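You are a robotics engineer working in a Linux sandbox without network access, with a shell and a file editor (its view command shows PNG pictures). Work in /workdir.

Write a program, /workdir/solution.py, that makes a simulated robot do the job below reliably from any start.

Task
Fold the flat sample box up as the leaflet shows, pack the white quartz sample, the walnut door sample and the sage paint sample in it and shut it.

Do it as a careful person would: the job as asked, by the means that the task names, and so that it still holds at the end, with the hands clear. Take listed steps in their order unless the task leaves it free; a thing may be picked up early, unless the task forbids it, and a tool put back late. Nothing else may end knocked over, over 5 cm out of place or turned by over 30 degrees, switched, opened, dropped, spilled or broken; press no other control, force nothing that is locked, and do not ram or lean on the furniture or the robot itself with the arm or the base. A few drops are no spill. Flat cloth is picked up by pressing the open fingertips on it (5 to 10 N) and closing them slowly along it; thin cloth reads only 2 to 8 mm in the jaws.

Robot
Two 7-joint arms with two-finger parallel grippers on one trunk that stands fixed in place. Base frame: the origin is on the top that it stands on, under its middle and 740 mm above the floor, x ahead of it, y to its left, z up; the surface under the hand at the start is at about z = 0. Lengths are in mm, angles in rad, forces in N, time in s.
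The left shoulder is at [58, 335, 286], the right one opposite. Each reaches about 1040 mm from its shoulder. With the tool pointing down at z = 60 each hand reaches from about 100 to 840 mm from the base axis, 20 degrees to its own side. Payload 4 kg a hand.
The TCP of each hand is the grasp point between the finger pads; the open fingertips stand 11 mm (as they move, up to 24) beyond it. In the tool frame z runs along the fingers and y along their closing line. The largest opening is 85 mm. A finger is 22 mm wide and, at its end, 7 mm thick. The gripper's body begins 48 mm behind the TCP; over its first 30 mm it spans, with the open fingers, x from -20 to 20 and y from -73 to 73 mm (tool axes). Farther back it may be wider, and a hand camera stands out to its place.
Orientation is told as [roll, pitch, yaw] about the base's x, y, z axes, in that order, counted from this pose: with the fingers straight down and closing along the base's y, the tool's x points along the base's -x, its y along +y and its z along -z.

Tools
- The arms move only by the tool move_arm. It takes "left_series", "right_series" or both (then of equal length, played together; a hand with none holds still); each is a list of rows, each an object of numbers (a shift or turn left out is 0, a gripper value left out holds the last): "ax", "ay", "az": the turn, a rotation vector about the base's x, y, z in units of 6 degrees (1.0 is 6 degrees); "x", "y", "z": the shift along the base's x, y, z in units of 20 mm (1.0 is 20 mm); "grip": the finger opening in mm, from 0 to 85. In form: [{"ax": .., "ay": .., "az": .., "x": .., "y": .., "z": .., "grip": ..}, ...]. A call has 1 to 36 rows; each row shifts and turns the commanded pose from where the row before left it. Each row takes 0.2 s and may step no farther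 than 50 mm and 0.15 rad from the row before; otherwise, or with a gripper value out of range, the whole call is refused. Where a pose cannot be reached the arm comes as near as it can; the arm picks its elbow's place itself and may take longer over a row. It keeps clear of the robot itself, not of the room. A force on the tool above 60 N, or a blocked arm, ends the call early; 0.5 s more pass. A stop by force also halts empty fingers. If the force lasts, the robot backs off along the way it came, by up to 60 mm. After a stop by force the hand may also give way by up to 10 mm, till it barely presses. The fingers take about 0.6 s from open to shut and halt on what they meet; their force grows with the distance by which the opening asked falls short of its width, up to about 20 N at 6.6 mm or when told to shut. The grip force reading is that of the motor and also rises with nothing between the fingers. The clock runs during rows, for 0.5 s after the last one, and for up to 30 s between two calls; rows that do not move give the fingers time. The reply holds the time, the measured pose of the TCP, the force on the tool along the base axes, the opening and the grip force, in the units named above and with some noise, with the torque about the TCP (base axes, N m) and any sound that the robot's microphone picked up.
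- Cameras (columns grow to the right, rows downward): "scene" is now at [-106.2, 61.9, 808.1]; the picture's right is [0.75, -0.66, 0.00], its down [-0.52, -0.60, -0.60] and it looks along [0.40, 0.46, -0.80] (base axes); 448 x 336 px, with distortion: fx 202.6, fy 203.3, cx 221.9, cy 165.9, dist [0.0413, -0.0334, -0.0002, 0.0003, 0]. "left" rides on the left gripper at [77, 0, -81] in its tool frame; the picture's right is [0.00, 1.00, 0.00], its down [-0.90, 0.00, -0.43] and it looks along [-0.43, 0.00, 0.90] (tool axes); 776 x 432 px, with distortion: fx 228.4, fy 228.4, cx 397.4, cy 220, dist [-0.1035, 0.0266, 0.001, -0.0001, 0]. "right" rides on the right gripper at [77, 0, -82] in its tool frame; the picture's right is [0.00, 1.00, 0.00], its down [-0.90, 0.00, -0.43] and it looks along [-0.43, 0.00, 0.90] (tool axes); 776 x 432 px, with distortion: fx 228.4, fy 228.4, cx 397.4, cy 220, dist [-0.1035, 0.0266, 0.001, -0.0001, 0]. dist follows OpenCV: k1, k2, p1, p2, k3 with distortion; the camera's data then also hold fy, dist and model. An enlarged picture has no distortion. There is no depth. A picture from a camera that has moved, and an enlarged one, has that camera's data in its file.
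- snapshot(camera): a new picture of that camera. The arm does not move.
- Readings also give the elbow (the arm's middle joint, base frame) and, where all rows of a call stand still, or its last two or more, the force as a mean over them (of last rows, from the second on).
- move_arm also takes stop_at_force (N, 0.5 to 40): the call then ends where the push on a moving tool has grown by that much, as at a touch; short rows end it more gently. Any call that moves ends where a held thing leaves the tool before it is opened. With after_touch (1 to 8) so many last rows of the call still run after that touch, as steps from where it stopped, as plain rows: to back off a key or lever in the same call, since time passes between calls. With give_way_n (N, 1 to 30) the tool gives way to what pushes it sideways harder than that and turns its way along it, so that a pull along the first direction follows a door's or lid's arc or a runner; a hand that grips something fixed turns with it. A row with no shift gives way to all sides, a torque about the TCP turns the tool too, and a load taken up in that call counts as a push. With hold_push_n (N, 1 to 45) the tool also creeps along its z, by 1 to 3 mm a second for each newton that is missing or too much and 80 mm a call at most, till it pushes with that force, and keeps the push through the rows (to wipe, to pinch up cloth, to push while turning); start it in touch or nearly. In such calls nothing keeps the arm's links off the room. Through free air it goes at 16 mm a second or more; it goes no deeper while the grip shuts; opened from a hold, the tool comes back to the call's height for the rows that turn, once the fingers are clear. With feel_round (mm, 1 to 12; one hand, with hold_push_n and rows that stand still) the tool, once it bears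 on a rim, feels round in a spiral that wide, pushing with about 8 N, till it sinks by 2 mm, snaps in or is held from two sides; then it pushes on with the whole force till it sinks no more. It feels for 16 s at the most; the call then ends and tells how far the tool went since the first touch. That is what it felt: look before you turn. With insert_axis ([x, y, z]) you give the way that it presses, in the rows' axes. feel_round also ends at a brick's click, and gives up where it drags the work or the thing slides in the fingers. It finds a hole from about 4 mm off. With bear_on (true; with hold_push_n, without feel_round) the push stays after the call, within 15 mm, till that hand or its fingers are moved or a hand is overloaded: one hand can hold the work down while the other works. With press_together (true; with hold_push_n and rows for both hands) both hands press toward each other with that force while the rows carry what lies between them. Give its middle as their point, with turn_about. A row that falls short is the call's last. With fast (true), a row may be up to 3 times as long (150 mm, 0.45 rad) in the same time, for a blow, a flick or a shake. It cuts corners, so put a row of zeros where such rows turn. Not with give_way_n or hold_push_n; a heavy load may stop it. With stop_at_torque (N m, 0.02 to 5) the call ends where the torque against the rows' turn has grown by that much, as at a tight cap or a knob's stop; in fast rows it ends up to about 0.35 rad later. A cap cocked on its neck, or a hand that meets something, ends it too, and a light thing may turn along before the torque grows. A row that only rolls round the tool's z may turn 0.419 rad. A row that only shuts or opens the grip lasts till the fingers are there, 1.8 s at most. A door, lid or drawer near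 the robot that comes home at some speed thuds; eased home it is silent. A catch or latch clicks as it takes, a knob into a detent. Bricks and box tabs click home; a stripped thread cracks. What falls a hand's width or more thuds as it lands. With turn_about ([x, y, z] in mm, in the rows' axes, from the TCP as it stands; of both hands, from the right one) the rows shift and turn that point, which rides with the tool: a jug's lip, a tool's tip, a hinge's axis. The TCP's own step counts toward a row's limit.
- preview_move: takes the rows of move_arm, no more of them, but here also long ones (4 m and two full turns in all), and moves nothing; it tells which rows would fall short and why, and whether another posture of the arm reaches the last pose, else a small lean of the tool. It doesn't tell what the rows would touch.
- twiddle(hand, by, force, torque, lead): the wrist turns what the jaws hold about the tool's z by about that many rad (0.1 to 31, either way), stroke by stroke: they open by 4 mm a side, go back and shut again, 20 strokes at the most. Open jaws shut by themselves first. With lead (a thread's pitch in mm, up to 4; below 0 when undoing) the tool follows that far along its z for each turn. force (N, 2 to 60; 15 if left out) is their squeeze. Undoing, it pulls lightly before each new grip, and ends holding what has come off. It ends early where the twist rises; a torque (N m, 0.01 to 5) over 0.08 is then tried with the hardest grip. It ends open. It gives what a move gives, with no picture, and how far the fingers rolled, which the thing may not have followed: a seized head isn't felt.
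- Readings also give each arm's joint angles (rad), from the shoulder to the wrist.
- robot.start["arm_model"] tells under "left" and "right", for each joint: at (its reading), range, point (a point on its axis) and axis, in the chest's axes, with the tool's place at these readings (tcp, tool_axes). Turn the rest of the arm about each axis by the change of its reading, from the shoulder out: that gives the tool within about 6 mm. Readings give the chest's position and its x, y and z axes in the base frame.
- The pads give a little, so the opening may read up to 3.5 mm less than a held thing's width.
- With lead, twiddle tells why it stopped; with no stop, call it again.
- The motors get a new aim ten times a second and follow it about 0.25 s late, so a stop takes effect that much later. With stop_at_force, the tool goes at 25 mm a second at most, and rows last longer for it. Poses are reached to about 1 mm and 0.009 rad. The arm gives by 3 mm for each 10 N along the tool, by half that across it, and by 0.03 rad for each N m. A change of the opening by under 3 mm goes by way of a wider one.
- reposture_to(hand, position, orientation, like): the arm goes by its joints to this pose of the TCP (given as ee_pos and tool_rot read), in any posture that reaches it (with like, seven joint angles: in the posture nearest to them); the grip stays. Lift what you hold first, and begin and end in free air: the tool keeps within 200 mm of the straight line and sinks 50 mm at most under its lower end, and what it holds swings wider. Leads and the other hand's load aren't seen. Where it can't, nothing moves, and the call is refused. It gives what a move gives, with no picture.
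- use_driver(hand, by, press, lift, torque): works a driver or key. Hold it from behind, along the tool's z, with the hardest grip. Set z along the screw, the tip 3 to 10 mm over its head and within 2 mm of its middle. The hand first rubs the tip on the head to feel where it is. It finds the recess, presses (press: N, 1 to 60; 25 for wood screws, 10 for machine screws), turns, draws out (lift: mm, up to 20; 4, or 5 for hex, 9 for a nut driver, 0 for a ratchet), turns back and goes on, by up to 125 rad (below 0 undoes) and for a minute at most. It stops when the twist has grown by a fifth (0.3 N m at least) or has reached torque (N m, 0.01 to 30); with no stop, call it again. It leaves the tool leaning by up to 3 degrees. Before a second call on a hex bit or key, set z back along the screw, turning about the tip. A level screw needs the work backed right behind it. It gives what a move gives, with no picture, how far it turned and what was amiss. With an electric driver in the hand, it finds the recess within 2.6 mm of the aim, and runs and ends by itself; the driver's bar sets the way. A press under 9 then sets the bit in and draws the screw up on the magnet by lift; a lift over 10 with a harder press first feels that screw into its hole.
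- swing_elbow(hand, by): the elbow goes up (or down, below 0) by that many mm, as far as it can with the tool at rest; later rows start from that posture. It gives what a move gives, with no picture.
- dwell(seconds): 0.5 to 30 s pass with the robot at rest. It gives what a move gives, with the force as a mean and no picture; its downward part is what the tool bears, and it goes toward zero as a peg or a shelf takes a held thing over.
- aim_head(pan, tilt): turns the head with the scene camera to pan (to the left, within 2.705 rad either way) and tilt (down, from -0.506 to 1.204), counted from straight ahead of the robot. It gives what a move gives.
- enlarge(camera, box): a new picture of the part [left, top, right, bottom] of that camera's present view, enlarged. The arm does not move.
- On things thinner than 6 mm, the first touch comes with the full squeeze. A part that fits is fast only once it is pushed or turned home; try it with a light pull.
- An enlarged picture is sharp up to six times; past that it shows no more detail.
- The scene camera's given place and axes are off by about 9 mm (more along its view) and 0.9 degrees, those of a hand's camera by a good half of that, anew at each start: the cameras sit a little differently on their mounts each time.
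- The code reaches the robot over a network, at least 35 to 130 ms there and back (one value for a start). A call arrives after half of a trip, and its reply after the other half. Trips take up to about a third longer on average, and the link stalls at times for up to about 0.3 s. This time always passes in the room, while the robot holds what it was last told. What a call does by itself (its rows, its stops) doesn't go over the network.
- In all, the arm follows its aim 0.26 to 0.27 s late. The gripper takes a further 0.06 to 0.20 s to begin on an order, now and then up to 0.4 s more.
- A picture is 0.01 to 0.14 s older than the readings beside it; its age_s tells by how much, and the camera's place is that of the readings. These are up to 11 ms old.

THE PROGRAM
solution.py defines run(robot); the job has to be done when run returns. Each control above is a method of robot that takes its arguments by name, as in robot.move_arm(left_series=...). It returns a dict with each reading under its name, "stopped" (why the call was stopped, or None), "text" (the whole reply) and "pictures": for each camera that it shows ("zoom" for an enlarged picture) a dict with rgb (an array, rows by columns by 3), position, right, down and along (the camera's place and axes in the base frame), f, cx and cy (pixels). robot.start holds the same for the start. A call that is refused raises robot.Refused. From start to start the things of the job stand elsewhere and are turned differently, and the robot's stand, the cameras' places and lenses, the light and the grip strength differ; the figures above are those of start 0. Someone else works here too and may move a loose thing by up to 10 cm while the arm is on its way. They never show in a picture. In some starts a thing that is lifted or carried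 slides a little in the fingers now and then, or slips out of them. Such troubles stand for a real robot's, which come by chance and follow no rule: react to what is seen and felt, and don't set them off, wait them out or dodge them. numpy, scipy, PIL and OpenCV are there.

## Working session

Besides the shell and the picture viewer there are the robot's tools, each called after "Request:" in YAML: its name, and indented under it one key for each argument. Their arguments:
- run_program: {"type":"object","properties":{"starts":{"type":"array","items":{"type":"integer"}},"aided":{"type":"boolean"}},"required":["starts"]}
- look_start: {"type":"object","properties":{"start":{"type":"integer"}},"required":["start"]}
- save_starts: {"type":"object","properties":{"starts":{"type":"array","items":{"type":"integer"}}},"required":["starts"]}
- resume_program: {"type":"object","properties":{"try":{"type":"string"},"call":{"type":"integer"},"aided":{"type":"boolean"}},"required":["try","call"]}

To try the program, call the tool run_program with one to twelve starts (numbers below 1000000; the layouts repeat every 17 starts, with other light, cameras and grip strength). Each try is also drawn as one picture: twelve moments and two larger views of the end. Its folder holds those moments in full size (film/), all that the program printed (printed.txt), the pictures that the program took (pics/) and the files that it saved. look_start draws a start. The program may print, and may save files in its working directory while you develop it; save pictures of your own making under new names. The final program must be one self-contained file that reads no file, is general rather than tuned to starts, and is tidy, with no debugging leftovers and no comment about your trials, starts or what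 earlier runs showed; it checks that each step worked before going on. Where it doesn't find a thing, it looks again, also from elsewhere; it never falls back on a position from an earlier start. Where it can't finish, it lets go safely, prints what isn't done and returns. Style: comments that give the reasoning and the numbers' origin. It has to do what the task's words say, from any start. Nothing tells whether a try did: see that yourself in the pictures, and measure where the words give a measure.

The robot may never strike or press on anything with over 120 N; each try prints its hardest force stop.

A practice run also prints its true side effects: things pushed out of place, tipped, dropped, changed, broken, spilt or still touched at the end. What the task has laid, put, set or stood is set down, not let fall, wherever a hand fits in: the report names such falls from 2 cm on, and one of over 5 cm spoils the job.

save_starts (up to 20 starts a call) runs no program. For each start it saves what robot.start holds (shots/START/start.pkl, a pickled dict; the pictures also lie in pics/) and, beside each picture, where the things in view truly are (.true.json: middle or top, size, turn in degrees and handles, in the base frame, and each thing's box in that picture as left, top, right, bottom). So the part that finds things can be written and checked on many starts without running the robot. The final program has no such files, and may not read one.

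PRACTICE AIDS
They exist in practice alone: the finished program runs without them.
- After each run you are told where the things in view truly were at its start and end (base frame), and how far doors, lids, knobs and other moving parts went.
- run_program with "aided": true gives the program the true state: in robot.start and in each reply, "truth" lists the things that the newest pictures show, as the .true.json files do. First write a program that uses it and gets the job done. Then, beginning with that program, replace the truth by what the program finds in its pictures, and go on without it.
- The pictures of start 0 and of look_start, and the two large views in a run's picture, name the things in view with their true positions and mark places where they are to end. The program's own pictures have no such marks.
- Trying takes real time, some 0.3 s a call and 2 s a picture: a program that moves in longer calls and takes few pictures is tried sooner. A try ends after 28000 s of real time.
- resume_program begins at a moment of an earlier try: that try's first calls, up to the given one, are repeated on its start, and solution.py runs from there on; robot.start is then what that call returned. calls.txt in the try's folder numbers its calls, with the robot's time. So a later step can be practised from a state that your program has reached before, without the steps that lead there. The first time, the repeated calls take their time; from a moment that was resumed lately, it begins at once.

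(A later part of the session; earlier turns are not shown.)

View /workdir/tmp/maps.png

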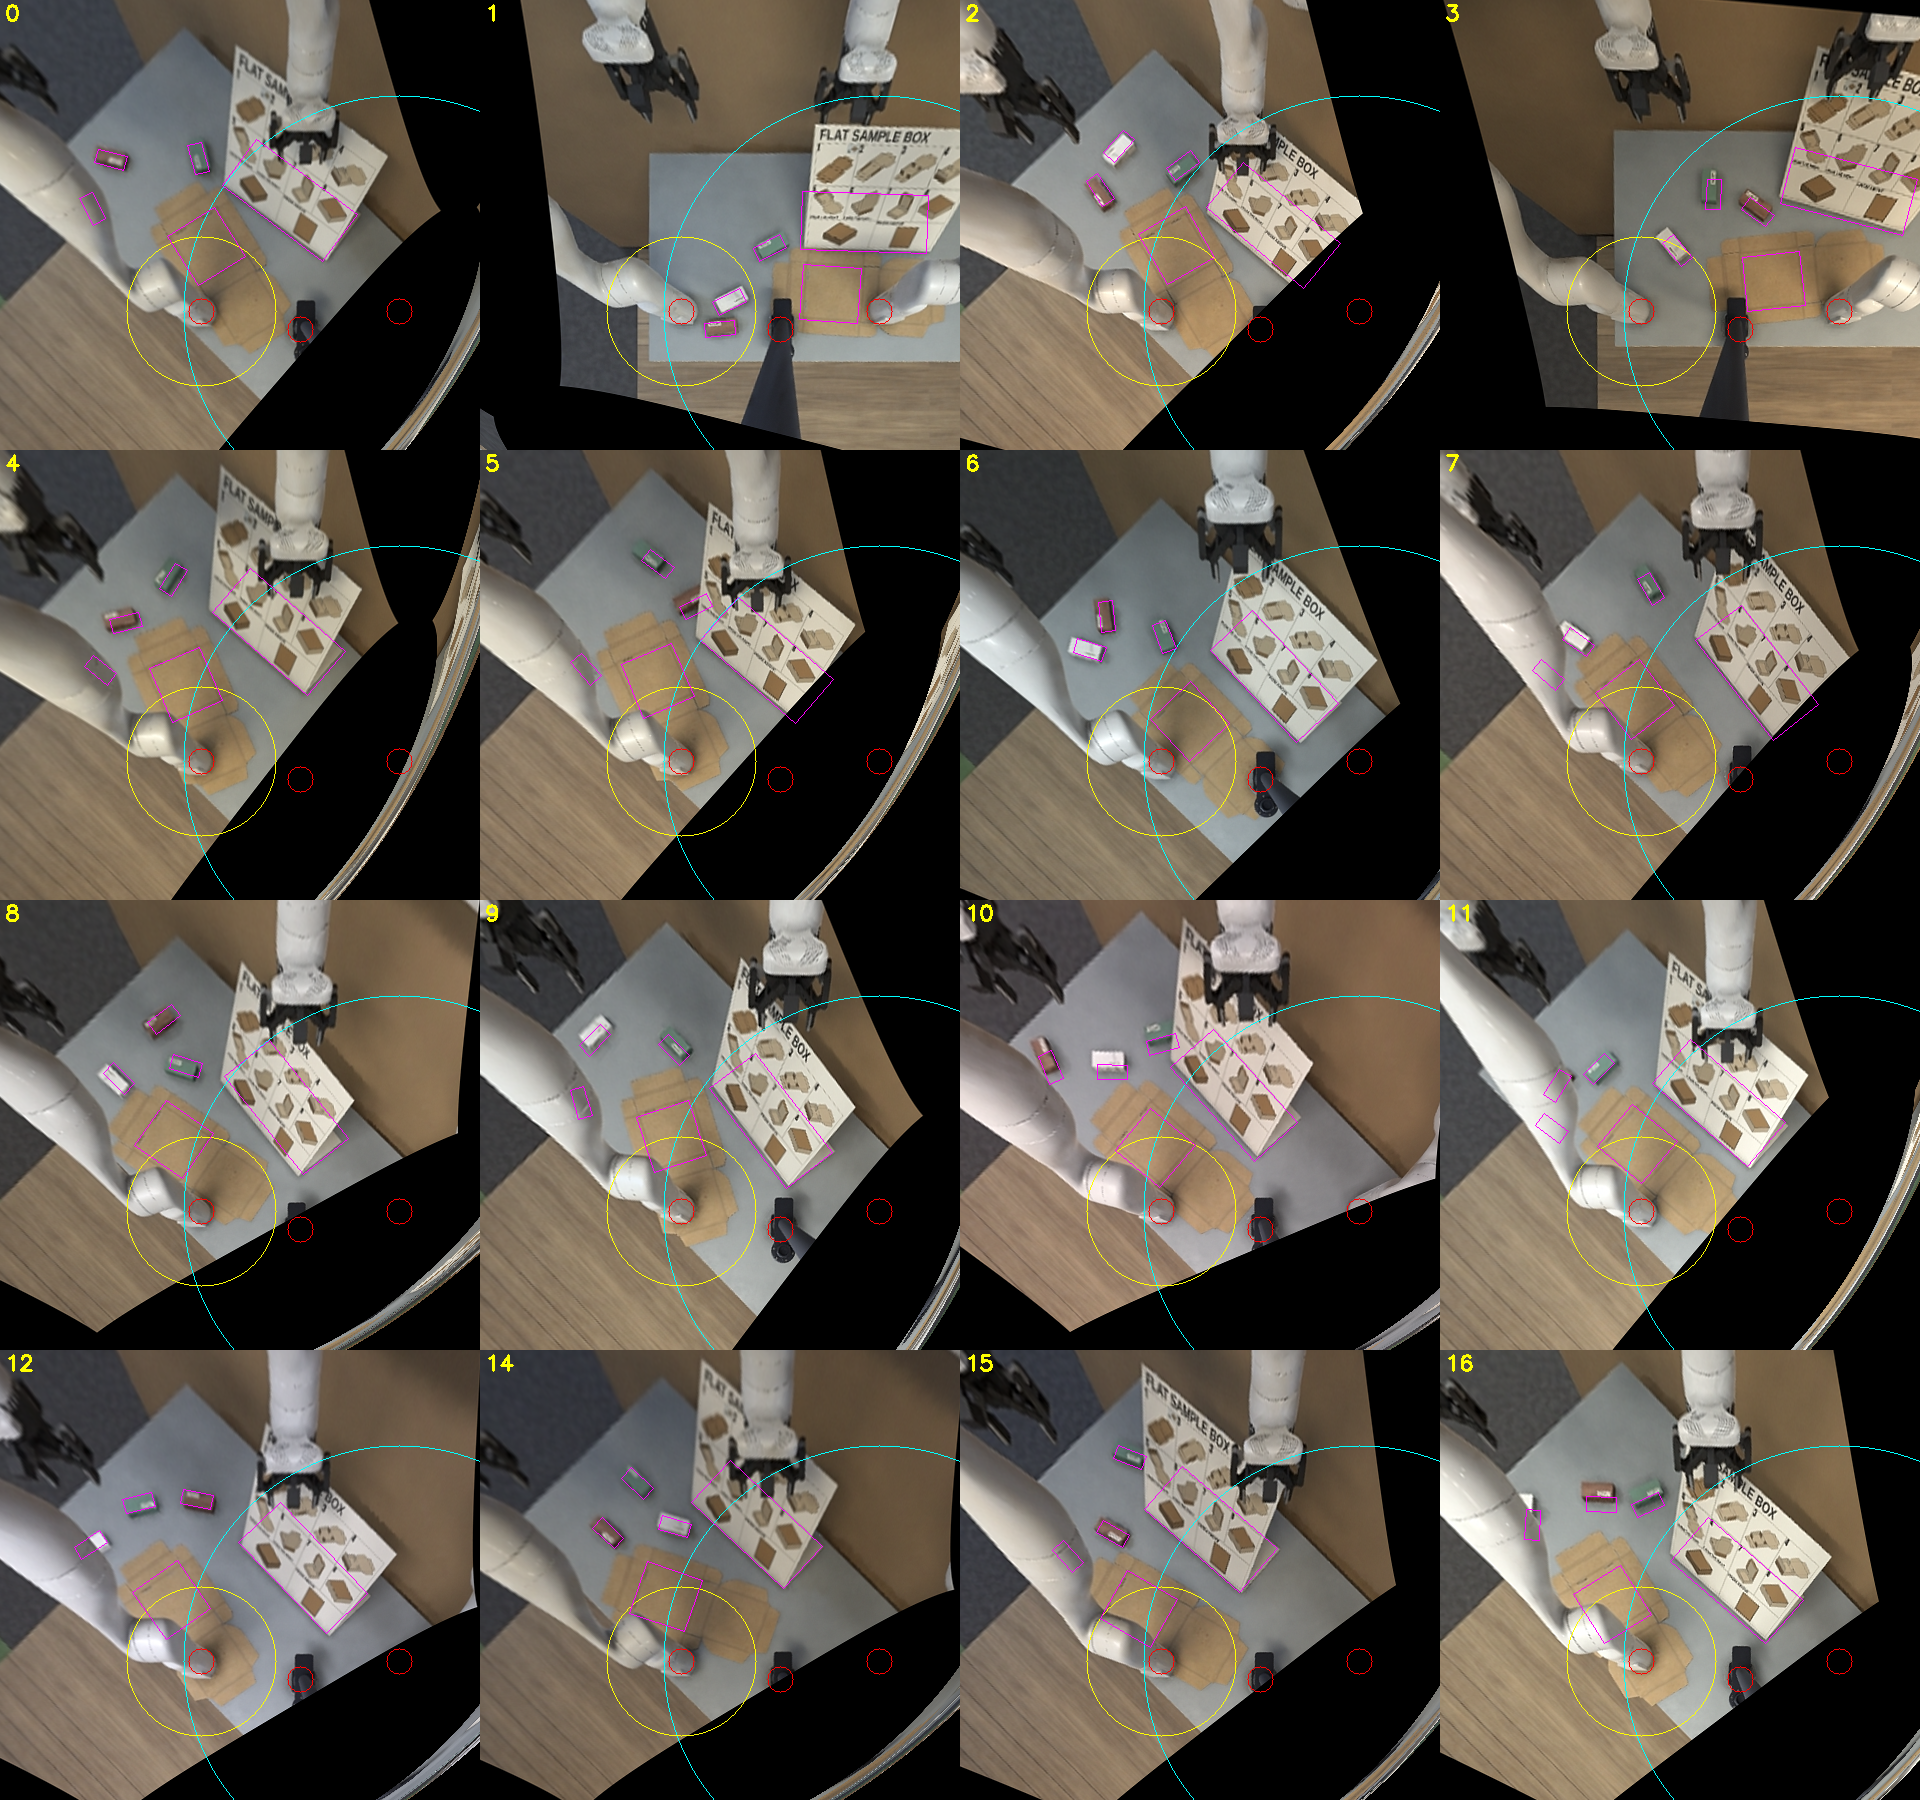

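```bash
cd /workdir; cat > dev/exp.py <<'EOF'
import numpy as np
from scipy.spatial.transform import Rotation as Rot
np.set_printoptions(suppress=True, precision=1, linewidth=200)
R0 = np.diag([-1.0, 1.0, -1.0])
Z = np.array([0,0,1.0])
def rot(axis, deg): return Rot.from_rotvec(np.asarray(axis,float)/np.linalg.norm(axis)*np.radians(deg)).as_matrix()
class X:
    def __init__(s, robot):
        s.rb = robot; s.r = robot.start; s.T = {}; s.upd(s.r)
        s.cmd = {h: s.pose(h) for h in ('left','right')}
    def upd(s, r):
        s.r = r
        for t in r.get('truth') or []: s.T[t['name'].replace('flat sample box ','')] = t
    def pose(s, h):
        return np.array(s.r[h+'_ee_pos'], float), Rot.from_euler('xyz', s.r[h+'_tool_rot']).as_matrix() @ R0
    def box(s):
        b = s.T['flat sample box']; y = np.radians(b['yaw']-90)
        u = np.array([np.cos(y), np.sin(y), 0]); v = np.array([-u[1], u[0], 0])
        return np.array([*b['centre'][:2], 0.0]), u, v
    def rows(s, h, way, step=40, astep=0.13):
        p0, A = s.cmd[h]; out = []
        for w in way:
            p1 = p0 if w[0] is None else np.array(w[0], float); B = A if w[1] is None else w[1]
            rv = Rot.from_matrix(B @ A.T).as_rotvec()
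            n = max(1, int(np.ceil(max(np.linalg.norm(p1-p0)/step, np.linalg.norm(rv)/astep)-1e-6)))
            if len(w) > 3: n = max(n, w[3])
            d = (p1-p0)/n/20; a = np.degrees(rv)/n/6
            row = {k: float(x) for k, x in zip(('x','y','z','ax','ay','az'), (*d, *a))}
            if len(w) > 2 and w[2] is not None: row['grip'] = float(np.clip(w[2],0,85))
            out += [dict(row) for _ in range(n)]
            p0, A = p1, B
        s.cmd[h] = (p0, A)
        return out
    def go(s, h, way, step=40, astep=0.13, tag='', **kw):
        rows = s.rows(h, way, step, astep)
        for i in range(0, len(rows), 36):
            s.upd(s.rb.move_arm(**{h+'_series': rows[i:i+36]}, **kw))
            if s.r['stopped']: break
        s.rep(h, tag)
        if s.r['stopped'] or 'hold_push_n' in kw: s.cmd[h] = s.pose(h)
    def rep(s, h, tag=''):
        p, R = s.pose(h); r = s.r
        extra = [l for l in r['text'].split('\n') if not any(l.startswith(k) for k in ('time_s','left_','right_','chest','head','left joints','right joints','hardest','stops'))]
        print(f"{tag} t={r['time_s']} {h} p={p} err={p-s.cmd[h][0]} aerr={np.degrees(Rot.from_matrix(R@s.cmd[h][1].T).as_rotvec())} F={r[h+'_ft_force']} w={r[h+'_grip_width']} gf={r[h+'_gripper_force']} stop={r['stopped']} {extra}")
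    def snap(s, cam):
        r = s.rb.snapshot(camera=cam)
        for t in r.get('truth') or []: s.T[t['name'].replace('flat sample box ','')] = t
        return r
    def angles(s, tag=''):
        b = s.T['flat sample box']
        print('   ', tag, 'box', b['centre'], b['yaw'], b['tilt'], {n: t['now'] for n, t in s.T.items() if 'now' in t and abs(t['now']) > 0.5})
def toolR(zdir, ydir):
    z = np.array(zdir, float); z /= np.linalg.norm(z)
    y = np.array(ydir, float); y -= z*(y@z); y /= np.linalg.norm(y)
    return np.column_stack([np.cross(y, z), y, z])
EOF
cat dev/exp.py > solution.py; cat >> solution.py <<'EOF'
def run(robot):
    x = X(robot); c,u,v = x.box()
    R = toolR(-Z, v)
    x.go('left', [(c+u*70+Z*120, R, 0)])
    x.snap('left'); x.angles()
    x.go('left', [(c+u*70+Z*35, R, 0)])
    x.go('left', [(c+u*70+Z*15, R, 0)], step=2, stop_at_force=4, tag='touch')
    x.go('left', [(None,None,None,3)], tag='still')
    p = x.cmd['left'][0]
    x.go('left', [(p-Z*1, R),(None,None,None,3)], tag='deeper')
    x.go('left', [(p-Z*1+u*20, R),(None,None,None,3)], step=5, tag='drag'); x.angles()
    x.go('left', [(p-Z*1+u*60, R),(None,None,None,3)], step=5, tag='drag'); x.angles()
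    x.snap('left'); x.angles()
    x.go('left', [(p-Z*1+u*60, rot(Z,-15)@R),(None,None,None,3)], astep=0.03, tag='turn'); x.angles()
    x.snap('left'); x.angles()
    x.go('left', [(p+Z*100+u*60, R)], tag='up')
    x.snap('left'); x.snap('scene'); x.angles()
EOF
```

```text
(no output)
```

Request:
run_program:
  starts: [16]
  aided: true

```text
start 16: the program ran to its end; ended at 17 s after 14 calls; force stops 0; side effects: none; picture: runs/005_start16/film.png
truly, at the start (base frame, mm): flat sample box middle [251.0, 425.0, 2.0], turned 122.0 degrees; white quartz sample middle [517.0, 691.0, 10.0], turned 177.0 degrees; flat sample box inside top [250.0, 424.0, 3.0], turned 122.0 degrees; walnut door sample middle [585.0, 461.0, 10.0], turned -92.0 degrees; sage paint sample middle [583.0, 306.0, 10.0], turned -66.0 degrees; sample box leaflet middle [331.0, 9.0, 133.0], turned -131.0 degrees; flat sample box inner wall middle [404.0, 520.0, 2.0], turned to 0.0 degrees (shut 90.0, open 0.0); flat sample box wall top middle [379.0, 505.0, 2.0], turned to -0.0 degrees (shut 90.0, open 0.0); flat sample box front wall middle [355.0, 490.0, 2.0], turned to -0.0 degrees (shut 90.0, open 0.0); flat sample box right front ear middle [293.0, 589.0, 2.0], turned to -0.0 degrees (shut 90.0, open 0.0); flat sample box left front ear middle [417.0, 391.0, 2.0], turned to -0.0 degrees (shut 90.0, open 0.0); flat sample box left back ear middle [210.0, 261.0, 2.0], turned to 0.0 degrees (shut 90.0, open 0.0); flat sample box left side middle [313.0, 326.0, 2.0], turned to 0.0 degrees (shut 90.0, open 0.0); flat sample box right side middle [189.0, 524.0, 2.0], turned to 0.0 degrees (shut 90.0, open 0.0); flat sample box left lid wing middle [102.0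, 205.0, 2.0], turned to 0.0 degrees (shut 90.0, open 0.0)
truly, at the end (base frame, mm): flat sample box middle [267.0, 433.0, 2.0], turned 122.0 degrees; white quartz sample middle [517.0, 691.0, 10.0], turned 177.0 degrees; flat sample box inside top [265.0, 433.0, 3.0], turned 122.0 degrees; walnut door sample middle [585.0, 461.0, 10.0], turned -92.0 degrees; sage paint sample middle [583.0, 306.0, 10.0], turned -66.0 degrees; flat sample box front wall middle [371.0, 498.0, 2.0], turned to -0.0 degrees (shut 90.0, open 0.0); flat sample box wall top middle [395.0, 513.0, 2.0], turned to 0.1 degrees (shut 90.0, open 0.0); flat sample box inner wall middle [419.0, 528.0, 2.0], turned to 0.0 degrees (shut 90.0, open 0.0); flat sample box right front ear middle [309.0, 597.0, 2.0], turned to 0.0 degrees (shut 90.0, open 0.0); flat sample box left front ear middle [433.0, 399.0, 2.0], turned to 0.0 degrees (shut 90.0, open 0.0); flat sample box right side middle [205.0, 533.0, 2.0], turned to 0.0 degrees (shut 90.0, open 0.0); flat sample box left side middle [329.0, 334.0, 2.0], turned to 0.0 degrees (shut 90.0, open 0.0); sample box leaflet middle [331.0, 9.0, 133.0], turned -131.0 degrees; flat sample box back wall middle [163.0, 369.0, 2.0], turned to 0.0 degrees (shut 90.0, open 0.0); flat sample box right back ear middle [102.0, 468.0, 2.0], turned to -0.0 degrees (shut 90.0, open 0.0); flat sample box left back ear middle [225.0, 270.0, 2.0], turned to 0.0 degrees (shut 90.0, open 0.0)
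truly, parts that move: flat sample box inner wall turns from 90 (shut) to 0 (open) degrees: 0 at the start, 0 to 0 on the way, 0 at the end; flat sample box wall top turns from 90 (shut) to 0 (open) degrees: -0 at the start, -0 to 0.1 on the way, 0.1 at the end; flat sample box front wall turns from 90 (shut) to 0 (open) degrees: -0 at the start, -0 to -0 on the way, -0 at the end; flat sample box right front ear turns from 90 (shut) to 0 (open) degrees: -0 at the start, -0 to -0 on the way, 0 at the end; flat sample box left front ear turns from 90 (shut) to 0 (open) degrees: -0 at the start, -0 to -0 on the way, 0 at the end; flat sample box left back ear turns from 90 (shut) to 0 (open) degrees: 0 at the start, 0 to 0 on the way, 0 at the end; flat sample box left side turns from 90 (shut) to 0 (open) degrees: 0 at the start, 0 to 0 on the way, 0 at the end; flat sample box right side turns from 90 (shut) to 0 (open) degrees: 0 at the start, 0 to 0 on the way, 0 at the end
 t=2.1 left p=[310.  461.5 119.6] err=[-0.4 -0.6 -0.4] aerr=[-0.1  0.1  0.1] F=[0.2, -1.0, -0.3] w=0.0 gf=22.4 stop=None []
     box [251.0, 425.0, 2.0] 122.0 0 {}
 t=3.6 left p=[310.6 462.2  35.1] err=[0.2 0.1 0.1] aerr=[0.  0.2 0. ] F=[0.9, 0.6, 0.6] w=0.0 gf=22.3 stop=None []
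touch t=5.3 left p=[309.9 462.4  26.9] err=[-0.5  0.3 11.9] aerr=[-0.1  0.1  0.1] F=[-0.5, 0.8, 0.8] w=0.0 gf=18.4 stop=stopped in row 6 (left hand): the force on the tool changed by as much as was asked; the commanded pose now lies on the row's line, as far along as the tool got ["stopped in row 6 (left hand): the force on the tool changed by as much as was asked; the commanded pose now lies on the row's line, as far along as the tool got"]
still t=6.5 left p=[310.  462.3  26.9] err=[ 0.1 -0.1  0. ] aerr=[-0.   0.  -0.1] F=[-0.4, 0.2, 0.4] w=0.0 gf=18.4 stop=None []
deeper t=7.9 left p=[310.  462.3  26.8] err=[ 0.1 -0.1  0.9] aerr=[-0.1  0.1  0. ] F=[-0.6, -0.1, 3.1] w=0.0 gf=17.9 stop=None []
drag t=9.9 left p=[327.5 472.3  27. ] err=[ 0.6 -0.7  1.1] aerr=[-0.1  0.1  0. ] F=[-1.1, -0.8, 4.6] w=0.0 gf=18.2 stop=None []
     box [255.0, 427.0, 2.0] 122.0 0 {}
drag t=12.8 left p=[360.2 493.2  26.8] err=[-0.6 -1.   0.9] aerr=[-0.1  0.1  0. ] F=[-1.8, -0.5, 5.1] w=0.0 gf=18.6 stop=None []
     box [267.0, 433.0, 2.0] 122.0 0 {}
     box [267.0, 433.0, 2.0] 122.0 0 {}
turn t=15.8 left p=[361.7 493.4  26.7] err=[ 0.9 -0.8  0.8] aerr=[ 0.  -0.1  0. ] F=[-0.6, 1.1, 3.4] w=0.0 gf=17.8 stop=None []
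     box [267.0, 433.0, 2.0] 122.0 0 {}
     box [267.0, 433.0, 2.0] 122.0 0 {}
up t=17.2 left p=[360.6 493.4 126.7] err=[-0.2 -0.8 -0.2] aerr=[ 0.2 -0.  -0.1] F=[0.3, -0.2, -0.9] w=0.0 gf=22.8 stop=None []
     box [267.0, 433.0, 2.0] 122.0 0 {}
```

```bash
cd /workdir; cat >> dev/exp.py <<'EOF'
def tipz(w): return 11 + np.sqrt(57.5**2-(37-(85-w)/2)**2) - 44
def finger_pose(anchor, out, phi, w, sgn=1, back=7.0):
    """TCP pose with the inner finger's back tip edge at anchor; the hand leans inward by phi (deg)."""
    f = np.radians(phi)
    y = out*np.cos(f) + Z*np.sin(f)
    z = out*np.sin(f) - Z*np.cos(f)
    p = anchor + y*(back + w/2) - z*tipz(w)
    return p, toolR(z, y*sgn), w
EOF
cat dev/exp.py > solution.py; cat >> solution.py <<'EOF'
def run(robot):
    x = X(robot); c,u,v = x.box(); h='left'
    x.go(h, [(c+Z*150+u*60, toolR(-Z, v), 70)])
    x.snap(h); x.angles()
    out = -v; H = c+out*91.5
    a = 11
    A = H - out*a + Z*3
    fp = lambda dz, phi, w: finger_pose(A+Z*dz, out, phi, w, -1)
    x.go(h, [fp(15,-2,62)])
    x.go(h, [fp(-8,-2,62)], step=2, stop_at_force=4, tag='touch')
    print('z off', x.pose(h)[0][2]-fp(0,-2,62)[0][2])
    x.go(h, [fp(-4,-2,62),(None,None,None,3)], tag='press')
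    for w in (58,55,52,50):
        x.go(h, [fp(-4,-2,w),(None,None,None,3)], tag=f'w{w}'); x.angles()
    robot.enlarge(camera=h, box=[250,180,550,350])
    for phi,w in ((3,50),(10,50),(20,49),(25,45),(30,35),(30,25),(30,12),(30,0)):
        x.go(h, [fp(-4,phi,w),(None,None,None,3)], astep=0.04, tag=f'phi{phi} w{w}'); x.angles()
        if w in (49,25,0): x.snap(h)
    for phi,w in ((30,20),(25,50),(0,70)):
        x.go(h, [fp(-4,phi,w),(None,None,None,3)], astep=0.04, tag=f'phi{phi} w{w}'); x.angles()
    x.go(h, [fp(100,0,70)]); x.angles()
    x.snap(h)
    for k in range(3):
        x.upd(robot.dwell(seconds=10)); x.angles()
EOF
```

```text
(no output)
```

Request:
run_program:
  starts: [5]
  aided: true

```text
start 5: the program ran to its end; ended at 69 s after 29 calls; force stops 0; side effects: none; picture: runs/006_start5/film.png
truly, at the start (base frame, mm): flat sample box middle [331.0, 408.0, 2.0], turned 113.0 degrees; white quartz sample middle [369.0, 646.0, 10.0], turned -139.0 degrees; flat sample box inside top [329.0, 407.0, 3.0], turned 113.0 degrees; walnut door sample middle [577.0, 280.0, 10.0], turned -64.0 degrees; sage paint sample middle [720.0, 407.0, 10.0], turned -128.0 degrees; sample box leaflet middle [399.0, 44.0, 133.0], turned -131.0 degrees; flat sample box right front ear middle [398.0, 563.0, 2.0], turned to -0.0 degrees (shut 90.0, open 0.0); flat sample box left back ear middle [265.0, 252.0, 2.0], turned to 0.0 degrees (shut 90.0, open 0.0); flat sample box wall top middle [470.0, 467.0, 2.0], turned to -0.0 degrees (shut 90.0, open 0.0); flat sample box inner wall middle [496.0, 478.0, 2.0], turned to 0.0 degrees (shut 90.0, open 0.0); flat sample box front wall middle [443.0, 456.0, 2.0], turned to -0.0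 degrees (shut 90.0, open 0.0); flat sample box left side middle [377.0, 300.0, 2.0], turned to 0.0 degrees (shut 90.0, open 0.0); flat sample box right side middle [285.0, 515.0, 2.0], turned to 0.0 degrees (shut 90.0, open 0.0); flat sample box left lid wing middle [150.0, 214.0, 2.0], turned to 0.0 degrees (shut 90.0, open 0.0); flat sample box left front ear middle [490.0, 348.0, 2.0], turned to -0.0 degrees (shut 90.0, open 0.0); flat sample box back wall middle [219.0, 360.0, 2.0], turned to -0.0 degrees (shut 90.0, open 0.0)
truly, at the end (base frame, mm): flat sample box middle [328.0, 414.0, 2.0], turned 114.0 degrees; white quartz sample middle [369.0, 646.0, 10.0], turned -139.0 degrees; flat sample box inside top [327.0, 413.0, 3.0], turned 114.0 degrees; walnut door sample middle [577.0, 280.0, 10.0], turned -64.0 degrees; sage paint sample middle [720.0, 407.0, 10.0], turned -128.0 degrees; flat sample box left side middle [375.0, 306.0, 2.0], turned to 0.2 degrees (shut 90.0, open 0.0); flat sample box left back ear middle [264.0, 258.0, 2.0], turned to 0.1 degrees (shut 90.0, open 0.0); sample box leaflet middle [399.0, 44.0, 133.0], turned -131.0 degrees; flat sample box left front ear middle [488.0, 356.0, 2.0], turned to 0.1 degrees (shut 90.0, open 0.0); flat sample box back wall middle [216.0, 364.0, 2.0], turned to -0.0 degrees (shut 90.0, open 0.0); flat sample box front wall middle [440.0, 463.0, 2.0], turned to 0.1 degrees (shut 90.0, open 0.0); flat sample box wall top middle [467.0, 474.0, 2.0], turned to 0.0 degrees (shut 90.0, open 0.0); flat sample box inner wall middle [493.0, 486.0, 2.0], turned to 0.0 degrees (shut 90.0, open 0.0); flat sample box left lid wing middle [149.0, 218.0, 2.0], turned to 0.0 degrees (shut 90.0, open 0.0); flat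 sample box right side middle [281.0, 521.0, 2.0], turned to 0.0 degrees (shut 90.0, open 0.0); flat sample box lid middle [109.0, 317.0, 2.0], turned to 0.0 degrees (shut 90.0, open 0.0)
truly, parts that move: flat sample box right front ear turns from 90 (shut) to 0 (open) degrees: -0 at the start, -0 to -0 on the way, 0 at the end; flat sample box left back ear turns from 90 (shut) to 0 (open) degrees: 0 at the start, 0 to 0.1 on the way, 0.1 at the end; flat sample box wall top turns from 90 (shut) to 0 (open) degrees: -0 at the start, -0 to -0 on the way, 0 at the end; flat sample box inner wall turns from 90 (shut) to 0 (open) degrees: 0 at the start, 0 to 0 on the way, 0 at the end; flat sample box front wall turns from 90 (shut) to 0 (open) degrees: -0 at the start, -0 to 0.3 on the way, 0.1 at the end; flat sample box left side turns from 90 (shut) to 0 (open) degrees: 0 at the start, 0 to 0.9 on the way, 0.2 at the end; flat sample box right side turns from 90 (shut) to 0 (open) degrees: 0 at the start, 0 to 0 on the way, 0 at the end; flat sample box left lid wing turns from 90 (shut) to 0 (open) degrees: 0 at the start, 0 to 0 on the way, 0 at the end
6] err=[ 2.6 -1.1  3.6] aerr=[0.5 0.1 0.1] F=[0.0, -1.1, -0.4] w=49.8 gf=0.1 stop=stopped in row 4 (left hand): the held thing left the tool; the commanded pose is now the measured one ['stopped in row 4 (left hand): the held thing left the tool; the commanded pose is now the measured one']
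     box [328.0, 413.0, 2.0] 114.0 0 {}
phi3 w50 t=16.1 left p=[375.3 305.7  24.4] err=[0.8 0.2 2.7] aerr=[ 0.2 -0.3  0. ] F=[2.8, 1.8, 6.0] w=50.5 gf=1.3 stop=None []
     box [328.0, 413.0, 2.0] 114.0 0 {}
phi10 w50 t=18.1 left p=[374.4 307.5  28.1] err=[ 1.1 -0.8  2.8] aerr=[-0.1 -0.3  0. ] F=[1.1, 0.9, 4.0] w=50.0 gf=0.3 stop=None []
     box [328.0, 413.0, 2.0] 114.0 0 {}
phi20 w49 t=20.4 left p=[371.8 312.4  31.6] err=[ 0.6 -0.9  1.8] aerr=[ 0.1 -0.2  0.1] F=[1.6, 0.5, 4.4] w=50.0 gf=0.3 stop=None []
     box [328.0, 413.0, 2.0] 114.0 0 {}
phi25 w45 t=22.3 left p=[369.7 317.1  32.6] err=[ 0.4 -0.7  1.3] aerr=[ 0.  -0.1 -0.1] F=[1.0, 0.2, 2.5] w=45.2 gf=0.2 stop=None []
     box [328.0, 412.0, 2.0] 114.0 0 {}
phi30 w35 t=24.2 left p=[366.9 324.2  31.6] err=[ 0.7 -0.9  0.2] aerr=[-0.3  0.2  0.3] F=[0.3, -1.5, 2.8] w=35.4 gf=0.0 stop=None []
     box [328.0, 412.0, 2.0] 114.0 0 {}
phi30 w25 t=25.6 left p=[364.6 329.9  30.1] err=[0.3 0.5 0.5] aerr=[-0.2  0.1  0.3] F=[1.0, 0.3, 2.6] w=24.7 gf=0.0 stop=None []
     box [328.0, 413.0, 2.0] 114.0 0 {}
phi30 w12 t=27.1 left p=[361.5 334.9  26.4] err=[-0.6  0.1 -0.3] aerr=[-0.2  0.1 -0.1] F=[-0.6, 0.6, 3.2] w=12.0 gf=0.1 stop=None []
     box [327.0, 413.0, 2.0] 114.0 0 {}
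phi30 w0 t=28.6 left p=[359.8 338.   25.2] err=[-0.3 -1.5  1.7] aerr=[-0.6 -0.1 -0.2] F=[1.7, -2.3, 7.0] w=0.0 gf=31.6 stop=None []
     box [327.0, 414.0, 2.0] 114.0 0 {}
phi30 w20 t=30.1 left p=[362.3 331.7  29.1] err=[-1.2  0.2  0.5] aerr=[-0.1  0.1 -0.1] F=[0.1, 0.3, 3.1] w=20.1 gf=0.0 stop=None []
     box [327.0, 414.0, 2.0] 114.0 0 {}
phi25 w50 t=31.9 left p=[370.2 314.6  32.3] err=[-0.1 -0.8  0.7] aerr=[-0.4 -0.  -0.1] F=[-0.8, 0.4, 3.3] w=50.3 gf=0.3 stop=None []
     box [328.0, 413.0, 2.0] 114.0 0 {}
phi0 w70 t=35.4 left p=[379.1 296.1  17.7] err=[0.2 0.9 2.3] aerr=[0.6 0.3 0.6] F=[-3.2, 2.5, 10.6] w=71.7 gf=5.4 stop=None []
     box [328.0, 414.0, 2.0] 114.0 0 {}
 t=36.6 left p=[379.7 294.5 117. ] err=[ 0.8 -0.7 -2.4] aerr=[-0.3 -0.1  0.1] F=[0.3, -0.1, -0.3] w=70.5 gf=0.1 stop=None []
     box [328.0, 414.0, 2.0] 114.0 0 {}
     box [328.0, 414.0, 2.0] 114.0 0 {}
     box [328.0, 414.0, 2.0] 114.0 0 {}
     box [328.0, 414.0, 2.0] 114.0 0 {}
```

```bash
cd /workdir; head -16 runs/006_start5/printed.txt | cut -c1-220; ls runs/006_start5/pics/*.png
```

```text
 t=2.6 left p=[387.7 430.9 149.3] err=[ 1.5 -0.5 -0.7] aerr=[-0.1 -0.2 -0.1] F=[0.5, 0.5, 0.6] w=70.4 gf=0.1 stop=None []
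     box [331.0, 408.0, 2.0] 113.0 0 {}
 t=4.3 left p=[378.5 299.3  34.5] err=[ 1.   1.  -0.7] aerr=[ 0.  -0.1  0. ] F=[-0.2, 0.6, 0.9] w=62.8 gf=0.1 stop=None []
touch t=7.1 left p=[378.2 298.4  19.9] err=[0.7 0.1 7.7] aerr=[ 0.2 -0.1 -0. ] F=[1.0, -0.4, 1.4] w=62.8 gf=0.4 stop=stopped in row 11 (left hand): the force on the tool changed by as much as was asked; the commanded pos
z off -0.2989221612648123
press t=8.5 left p=[378.2 298.5  19.4] err=[0.7 0.2 3.2] aerr=[ 0.1 -0.1  0.1] F=[-1.6, 0.2, 9.1] w=62.9 gf=2.4 stop=None []
w58 t=10.0 left p=[377.6 300.2  20.5] err=[0.8 0.  3.3] aerr=[0.1 0.2 0.2] F=[-1.3, 1.1, 10.6] w=58.8 gf=2.6 stop=None []
     box [331.0, 408.0, 2.0] 113.0 0 {}
w55 t=11.4 left p=[376.9 301.9  21. ] err=[0.7 0.4 3.1] aerr=[0.2 0.1 0.2] F=[-2.1, 0.8, 13.0] w=56.2 gf=3.8 stop=None []
     box [331.0, 408.0, 2.0] 113.0 0 {}
w52 t=12.8 left p=[377.  304.3  21.8] err=[1.4 1.4 3.2] aerr=[ 0.5 -0.1  0.2] F=[-1.1, -0.1, 9.2] w=53.0 gf=2.6 stop=stopped in row 4 (left hand): the held thing left the tool; the commanded pose is now the measured one 
     box [330.0, 411.0, 2.0] 113.0 0 {'left side': 0.9}
w50 t=14.2 left p=[377.8 302.7  22.6] err=[ 2.6 -1.1  3.6] aerr=[0.5 0.1 0.1] F=[0.0, -1.1, -0.4] w=49.8 gf=0.1 stop=stopped in row 4 (left hand): the held thing left the tool; the commanded pose is now the measured one 
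     box [328.0, 413.0, 2.0] 114.0 0 {}
phi3 w50 t=16.1 left p=[375.3 305.7  24.4] err=[0.8 0.2 2.7] aerr=[ 0.2 -0.3  0. ] F=[2.8, 1.8, 6.0] w=50.5 gf=1.3 stop=None []
     box [328.0, 413.0, 2.0] 114.0 0 {}
runs/006_start5/pics/000_left.png
runs/006_start5/pics/000_right.png
runs/006_start5/pics/000_scene.png
runs/006_start5/pics/002_left.png
runs/006_start5/pics/012_zoom.png
runs/006_start5/pics/017_left.png
runs/006_start5/pics/022_left.png
runs/006_start5/pics/025_left.png
runs/006_start5/pics/032_left.png
```

```bash
cd /workdir; python3 - <<'EOF'
s=open('dev/exp.py').read()
s=s.replace("""        print(f"{tag} t={r['time_s']} {h} p={p} err={p-s.cmd[h][0]} aerr={np.degrees(Rot.from_matrix(R@s.cmd[h][1].T).as_rotvec())} F={r[h+'_ft_force']} w={r[h+'_grip_width']} gf={r[h+'_gripper_force']} stop={r['stopped']} {extra}")""",
"""        c,u,v = s.B; M = np.array([u,v,Z])
        print(f"{tag} {h[0]} p={M@(p-c)} e={M@(p-s.cmd[h][0])} F={M@r[h+'_ft_force']} w={r[h+'_grip_width']} gf={r[h+'_gripper_force']} {[e[:90] for e in extra] or ''}")""")
s=s.replace("s.cmd = {h: s.pose(h) for h in ('left','right')}","s.cmd = {h: s.pose(h) for h in ('left','right')}\n        s.B = s.box() if 'flat sample box' in s.T else (np.zeros(3), np.array([1.,0,0]), np.array([0,1.,0]))")
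s=s.replace("print('   ', tag, 'box', b['centre'], b['yaw'], b['tilt'],","c,u,v = s.B\n        print('   ', tag, 'box', np.array([u,v,Z])@(b['centre']-c), b['yaw'], b['tilt'],")
open('dev/exp.py','w').write(s)
EOF
cat dev/exp.py > solution.py; cat >> solution.py <<'EOF'
def run(robot):
    x = X(robot); c,u,v = x.box(); h='left'
    R = toolR(-Z, v)
    x.go(h, [(c+Z*150+u*60, R, 0)])
    x.snap(h); x.angles()
    for name, p in (('table', c+u*270-v*20), ('card', c+u*50)):
        x.go(h, [(p+Z*100, R, 0),(p+Z*35, R, 0)])
        x.go(h, [(p+Z*15, R, 0)], step=2, stop_at_force=4, tag='touch '+name)
        p = x.cmd[h][0]
        x.go(h, [(p-Z*7, R),(None,None,None,3)], tag='deeper')
        x.go(h, [(p-Z*7+u*30, R)], step=5, tag='drag+u'); x.angles()
        x.go(h, [(None,None,None,3)], tag='still')
        x.go(h, [(p-Z*7, R)], step=2, tag='drag-u'); x.angles()
        x.go(h, [(p-Z*7+v*20, R)], step=5, tag='drag+v'); x.angles()
        x.go(h, [(p-Z*7, R)], step=10, tag='drag-v'); x.angles()
        x.go(h, [(p+Z*70, R)])
    x.snap(h)
    c,u,v = x.box()
    out = -v; H = c+out*91.5
    a = 16
    A = H - out*a + Z*3
    fp = lambda dz, phi, w: finger_pose(A+Z*dz, out, phi, w, -1)
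    x.go(h, [fp(15,-1,68)])
    x.go(h, [fp(-8,-1,68)], step=2, stop_at_force=4, tag='touch')
    x.go(h, [fp(-8,-1,68),(None,None,None,3)], tag='press')
    x.go(h, [fp(-8,-1,62),(None,None,None,1)], tag='w62'); x.angles()
    x.go(h, [fp(-8,0,58),fp(-8,2,56),fp(-8,4,54),fp(-8,7,52),fp(-8,10,50)], tag='roll'); x.angles()
    x.snap(h)
    for phi,w in ((20,48),(25,42),(30,30),(30,18),(30,8)):
        x.go(h, [fp(-8,phi,w),(None,None,None,3)], astep=0.04, tag=f'phi{phi} w{w}'); x.angles()
    x.snap(h)
    for phi,w in ((30,20),(25,50),(5,70)):
        x.go(h, [fp(-8,phi,w),(None,None,None,3)], astep=0.04, tag=f'phi{phi} w{w}'); x.angles()
    x.go(h, [fp(100,0,70)]); x.angles()
    x.snap(h)
    for k in range(2):
        x.upd(robot.dwell(seconds=10)); x.angles()
EOF
```

```text
(no output)
```

Request:
run_program:
  starts: [5]
  aided: true

```text
start 5: the program ran to its end; ended at 81 s after 40 calls; force stops 0; side effects: none; picture: runs/007_start5/film.png
truly, at the start (base frame, mm): flat sample box middle [331.0, 408.0, 2.0], turned 113.0 degrees; white quartz sample middle [369.0, 646.0, 10.0], turned -139.0 degrees; flat sample box inside top [329.0, 407.0, 3.0], turned 113.0 degrees; walnut door sample middle [577.0, 280.0, 10.0], turned -64.0 degrees; sage paint sample middle [720.0, 407.0, 10.0], turned -128.0 degrees; sample box leaflet middle [399.0, 44.0, 133.0], turned -131.0 degrees; flat sample box right front ear middle [398.0, 563.0, 2.0], turned to -0.0 degrees (shut 90.0, open 0.0); flat sample box left back ear middle [265.0, 252.0, 2.0], turned to 0.0 degrees (shut 90.0, open 0.0); flat sample box wall top middle [470.0, 467.0, 2.0], turned to -0.0 degrees (shut 90.0, open 0.0); flat sample box inner wall middle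 [496.0, 478.0, 2.0], turned to 0.0 degrees (shut 90.0, open 0.0); flat sample box front wall middle [443.0, 456.0, 2.0], turned to -0.0 degrees (shut 90.0, open 0.0); flat sample box left side middle [377.0, 300.0, 2.0], turned to 0.0 degrees (shut 90.0, open 0.0); flat sample box right side middle [285.0, 515.0, 2.0], turned to 0.0 degrees (shut 90.0, open 0.0); flat sample box left lid wing middle [150.0, 214.0, 2.0], turned to 0.0 degrees (shut 90.0, open 0.0); flat sample box left front ear middle [490.0, 348.0, 2.0], turned to -0.0 degrees (shut 90.0, open 0.0); flat sample box back wall middle [219.0, 360.0, 2.0], turned to -0.0 degrees (shut 90.0, open 0.0)
truly, at the end (base frame, mm): flat sample box middle [333.0, 411.0, 2.0], turned 113.0 degrees; white quartz sample middle [369.0, 646.0, 10.0], turned -139.0 degrees; flat sample box inside top [331.0, 410.0, 3.0], turned 113.0 degrees; walnut door sample middle [577.0, 280.0, 10.0], turned -64.0 degrees; sage paint sample middle [720.0, 407.0, 10.0], turned -128.0 degrees; flat sample box left side middle [378.0, 303.0, 2.0], turned to 0.1 degrees (shut 90.0, open 0.0); sample box leaflet middle [399.0, 44.0, 133.0], turned -131.0 degrees; flat sample box left back ear middle [266.0, 256.0, 2.0], turned to 0.2 degrees (shut 90.0, open 0.0); flat sample box left front ear middle [491.0, 351.0, 2.0], turned to 0.0 degrees (shut 90.0, open 0.0); flat sample box back wall middle [220.0, 364.0, 2.0], turned to 0.0 degrees (shut 90.0, open 0.0); flat sample box front wall middle [446.0, 458.0, 2.0], turned to 0.0 degrees (shut 90.0, open 0.0); flat sample box wall top middle [472.0, 470.0, 2.0], turned to -0.0 degrees (shut 90.0, open 0.0); flat sample box inner wall middle [499.0, 481.0, 2.0], turned to -0.0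 degrees (shut 90.0, open 0.0); flat sample box right side middle [288.0, 519.0, 2.0], turned to 0.3 degrees (shut 90.0, open 0.0); flat sample box left lid wing middle [151.0, 218.0, 2.0], turned to 0.1 degrees (shut 90.0, open 0.0); flat sample box right back ear middle [175.0, 472.0, 2.0], turned to 0.2 degrees (shut 90.0, open 0.0)
truly, parts that move: flat sample box right front ear turns from 90 (shut) to 0 (open) degrees: -0 at the start, -0 to 0.2 on the way, 0.2 at the end; flat sample box left back ear turns from 90 (shut) to 0 (open) degrees: 0 at the start, 0 to 0.2 on the way, 0.2 at the end; flat sample box wall top turns from 90 (shut) to 0 (open) degrees: -0 at the start, -0 to -0 on the way, -0 at the end; flat sample box inner wall turns from 90 (shut) to 0 (open) degrees: 0 at the start, 0 to 0 on the way, -0 at the end; flat sample box front wall turns from 90 (shut) to 0 (open) degrees: -0 at the start, -0 to 0.3 on the way, 0 at the end; flat sample box left side turns from 90 (shut) to 0 (open) degrees: 0 at the start, 0 to 0.2 on the way, 0.1 at the end; flat sample box right side turns from 90 (shut) to 0 (open) degrees: 0 at the start, 0 to 0.3 on the way, 0.3 at the end; flat sample box left lid wing turns from 90 (shut) to 0 (open) degrees: 0 at the start, 0 to 0.1 on the way, 0.1 at the end
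 as was asked; the c']
deeper l p=[49.9  0.4 26.6] e=[0.  0.  6.6] F=[-3.7  0.7 19.6] w=0.0 gf=29.6 
drag+u l p=[78.   0.6 26.5] e=[-1.9  0.1  6.5] F=[-7.8  0.6 21. ] w=0.0 gf=30.3 
     box [17.1 -0.7  2. ] 113.0 0 {}
still l p=[78.1  0.5 26.4] e=[-1.8  0.1  6.4] F=[-6.8  1.1 19.5] w=0.0 gf=29.9 
drag-u l p=[57.6  0.1 26.5] e=[ 7.7 -0.3  6.5] F=[ 5.5 -0.3 15.3] w=0.0 gf=29.8 
     box [ 5. -1.  2.] 113.0 0 {}
drag+v l p=[51.6 17.6 26.8] e=[ 1.7 -2.8  6.8] F=[ 0.5 -5.7 14.2] w=0.0 gf=30.0 
     box [1.7 9.1 2. ] 114.0 0 {}
drag-v l p=[51.7  4.8 26.6] e=[1.7 4.4 6.6] F=[-1.6  8.8 21.2] w=0.0 gf=30.4 
     box [2.1 2.4 2. ] 113.0 0 {}
 l p=[49.2  0.2 97.2] e=[-0.7 -0.2  0.2] F=[-0.7  0.3  0. ] w=0.0 gf=32.1 
 l p=[   1.5 -115.8   33.2] e=[-0.2 -0.4 -1. ] F=[-0.  -0.9 -0.1] w=68.4 gf=0.0 
touch l p=[   3.  -115.7   19.1] e=[ 1.3 -0.3  7.9] F=[ 0.9 -0.1  0.7] w=68.4 gf=0.1 ['stopped in row 11 (left hand): the force on the tool changed by as much as was asked; the ']
press l p=[   3.2 -113.8   17.4] e=[1.5 1.5 6.2] F=[ 0.3  3.3 17.5] w=69.9 gf=7.3 
w62 l p=[   3.1 -111.5   18.8] e=[1.4 0.9 5.9] F=[ 0.6  2.5 20.6] w=64.5 gf=8.1 
     box [2.6 1.1 2. ] 113.0 0 {}
roll l p=[   3.  -100.    24.8] e=[1.3 1.9 3.5] F=[-1.1 -0.7  2.8] w=54.5 gf=0.0 ['stopped in row 5 (left hand): the held thing left the tool; the commanded pose is now the ']
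     box [1.4 5.9 2. ] 113.0 0 {}
phi20 w48 l p=[  2.5 -94.3  26.4] e=[0.8 1.6 0.6] F=[2.1 1.1 4.3] w=49.7 gf=0.5 
     box [1.2 2.8 2. ] 113.0 0 {}
phi25 w42 l p=[  2.3 -89.1  27.7] e=[0.6 0.9 0.6] F=[-1.1 -0.4  2.3] w=43.6 gf=0.1 
     box [1.6 3.7 2. ] 113.0 0 {}
phi30 w30 l p=[  1.6 -81.6  27. ] e=[-0.1 -0.4  0.5] F=[-0.3 -0.9  2.8] w=31.4 gf=0.2 
     box [0.6 4.1 2. ] 113.0 0 {}
phi30 w18 l p=[  1.2 -76.1  25.1] e=[-0.5 -0.4  1. ] F=[ 0.1 -0.8  3.3] w=18.8 gf=0.0 
     box [1.4 5.9 2. ] 113.0 0 {}
phi30 w8 l p=[  1.7 -71.2  22.5] e=[0.  0.1 0.8] F=[ 0.6 -0.6  4. ] w=8.5 gf=0.1 
     box [0.9 7.2 2. ] 113.0 0 {}
phi30 w20 l p=[  2.1 -75.3  25.9] e=[0.4 1.3 1.3] F=[-0.6  0.5  3. ] w=20.3 gf=0.0 
     box [1.3 8.1 2. ] 114.0 0 {}
phi25 w50 l p=[  2.6 -92.8  28.3] e=[0.9 1.4 0.7] F=[-1.1  1.1  3.9] w=51.9 gf=0.4 
     box [1.3 8.1 2. ] 114.0 0 {}
phi5 w70 l p=[   2.6 -113.2   15.1] e=[0.9 1.3 0.1] F=[-0.8  2.1  6. ] w=72.4 gf=3.0 
     box [3. 2. 2.] 113.0 0 {}
 l p=[   0.5 -118.7  120.7] e=[-1.3 -2.7  1.3] F=[0.5 0.1 0.9] w=70.3 gf=0.1 
     box [3. 2. 2.] 113.0 0 {}
     box [3. 2. 2.] 113.0 0 {}
     box [3. 2. 2.] 113.0 0 {}
```

```bash
cd /workdir; head -32 $(ls -d runs/*/ | tail -1)printed.txt | cut -c1-200
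```

```text
 l p=[ 59.9  -0.7 149.3] e=[-0.1 -0.7 -0.7] F=[0.6 0.6 0.8] w=0.0 gf=31.9 
     box [0. 0. 2.] 113.0 0 {}
 l p=[271.8 -20.7  35.4] e=[ 1.8 -0.7  0.4] F=[ 0.2 -0.5  1.2] w=0.0 gf=32.5 
touch table l p=[270.  -21.2  23.8] e=[-0.  -1.2  8.8] F=[-0.3  0.3  0.7] w=0.0 gf=31.9 ['stopped in row 8 (left hand): the force on the tool changed by as much as was asked; the c']
deeper l p=[270.  -21.2  23.8] e=[0. 0. 7.] F=[-3.8  0.8 10.8] w=0.0 gf=32.5 
drag+u l p=[299.4 -21.4  24. ] e=[-0.5 -0.2  7.2] F=[-9.1 -0.3 14.8] w=0.0 gf=32.3 
     box [0. 0. 2.] 113.0 0 {}
still l p=[299.4 -21.4  23.9] e=[-0.5 -0.2  7.1] F=[-7.5  0.5 13.3] w=0.0 gf=31.4 
drag-u l p=[276.2 -20.4  24.2] e=[6.2 0.7 7.4] F=[5.2 0.1 7.6] w=0.0 gf=31.9 
     box [0. 0. 2.] 113.0 0 {}
drag+v l p=[272.6  -5.5  23.7] e=[ 2.7 -4.3  6.9] F=[ 0.4 -6.4 12.1] w=0.0 gf=32.0 
     box [0. 0. 2.] 113.0 0 {}
drag-v l p=[272.1 -14.4  23.8] e=[2.1 6.8 7. ] F=[-0.5  6.6 11.6] w=0.0 gf=31.8 
     box [0. 0. 2.] 113.0 0 {}
 l p=[270.8 -23.1  95.3] e=[ 0.8 -2.   1.5] F=[-0.9 -0.1  0. ] w=0.0 gf=32.1 
 l p=[46.6 -0.2 38.1] e=[-3.4 -0.2  3.1] F=[ 0.7  0.1 -0.2] w=0.0 gf=32.0 
touch card l p=[49.9  0.4 27. ] e=[-0.1  0.4 12. ] F=[ 0.1 -0.2  0.7] w=0.0 gf=29.7 ['stopped in row 6 (left hand): the force on the tool changed by as much as was asked; the c']
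deeper l p=[49.9  0.4 26.6] e=[0.  0.  6.6] F=[-3.7  0.7 19.6] w=0.0 gf=29.6 
drag+u l p=[78.   0.6 26.5] e=[-1.9  0.1  6.5] F=[-7.8  0.6 21. ] w=0.0 gf=30.3 
     box [17.1 -0.7  2. ] 113.0 0 {}
still l p=[78.1  0.5 26.4] e=[-1.8  0.1  6.4] F=[-6.8  1.1 19.5] w=0.0 gf=29.9 
drag-u l p=[57.6  0.1 26.5] e=[ 7.7 -0.3  6.5] F=[ 5.5 -0.3 15.3] w=0.0 gf=29.8 
     box [ 5. -1.  2.] 113.0 0 {}
drag+v l p=[51.6 17.6 26.8] e=[ 1.7 -2.8  6.8] F=[ 0.5 -5.7 14.2] w=0.0 gf=30.0 
     box [1.7 9.1 2. ] 114.0 0 {}
drag-v l p=[51.7  4.8 26.6] e=[1.7 4.4 6.6] F=[-1.6  8.8 21.2] w=0.0 gf=30.4 
     box [2.1 2.4 2. ] 113.0 0 {}
 l p=[49.2  0.2 97.2] e=[-0.7 -0.2  0.2] F=[-0.7  0.3  0. ] w=0.0 gf=32.1 
 l p=[   1.5 -115.8   33.2] e=[-0.2 -0.4 -1. ] F=[-0.  -0.9 -0.1] w=68.4 gf=0.0 
touch l p=[   3.  -115.7   19.1] e=[ 1.3 -0.3  7.9] F=[ 0.9 -0.1  0.7] w=68.4 gf=0.1 ['stopped in row 11 (left hand): the force on the tool changed by as much as was asked; the ']
press l p=[   3.2 -113.8   17.4] e=[1.5 1.5 6.2] F=[ 0.3  3.3 17.5] w=69.9 gf=7.3 
w62 l p=[   3.1 -111.5   18.8] e=[1.4 0.9 5.9] F=[ 0.6  2.5 20.6] w=64.5 gf=8.1 
```

```bash
cd /workdir; cat > dev/mont.py <<'EOF'
import sys, glob
from PIL import Image, ImageDraw
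# usage: mont.py run pattern cols scale [first last]
run = sys.argv[1]
if run == 'last': run = sorted(glob.glob('/workdir/runs/*/'))[-1]
else: run = glob.glob(f'/workdir/runs/{run}_*/')[0]
pats = sys.argv[2].split(',')
fs = sorted(set(f for p in pats for f in glob.glob(run+f'pics/*{p}*.png') if '/000_' not in f))
cols = int(sys.argv[3]); sc = float(sys.argv[4])
if len(sys.argv) > 5: fs = fs[int(sys.argv[5]):int(sys.argv[6])]
ims = [Image.open(f).convert('RGB') for f in fs]
ims = [i.resize((int(i.width*sc), int(i.height*sc)), Image.LANCZOS) for i in ims]
w = max(i.width for i in ims); h = max(i.height for i in ims)
W = Image.new('RGB', (w*cols, h*((len(ims)+cols-1)//cols)))
for n, (i, f) in enumerate(zip(ims, fs)):
    ImageDraw.Draw(i).text((3,3), f.split('/')[-1][:-4], fill=(255,255,0))
    W.paste(i, (w*(n%cols), h*(n//cols)))
W.save('/workdir/tmp/m.png'); print(len(fs), W.size)
EOF
python3 dev/mont.py last left 2 0.8 2 4
```

```text
2 (1240, 345)
```

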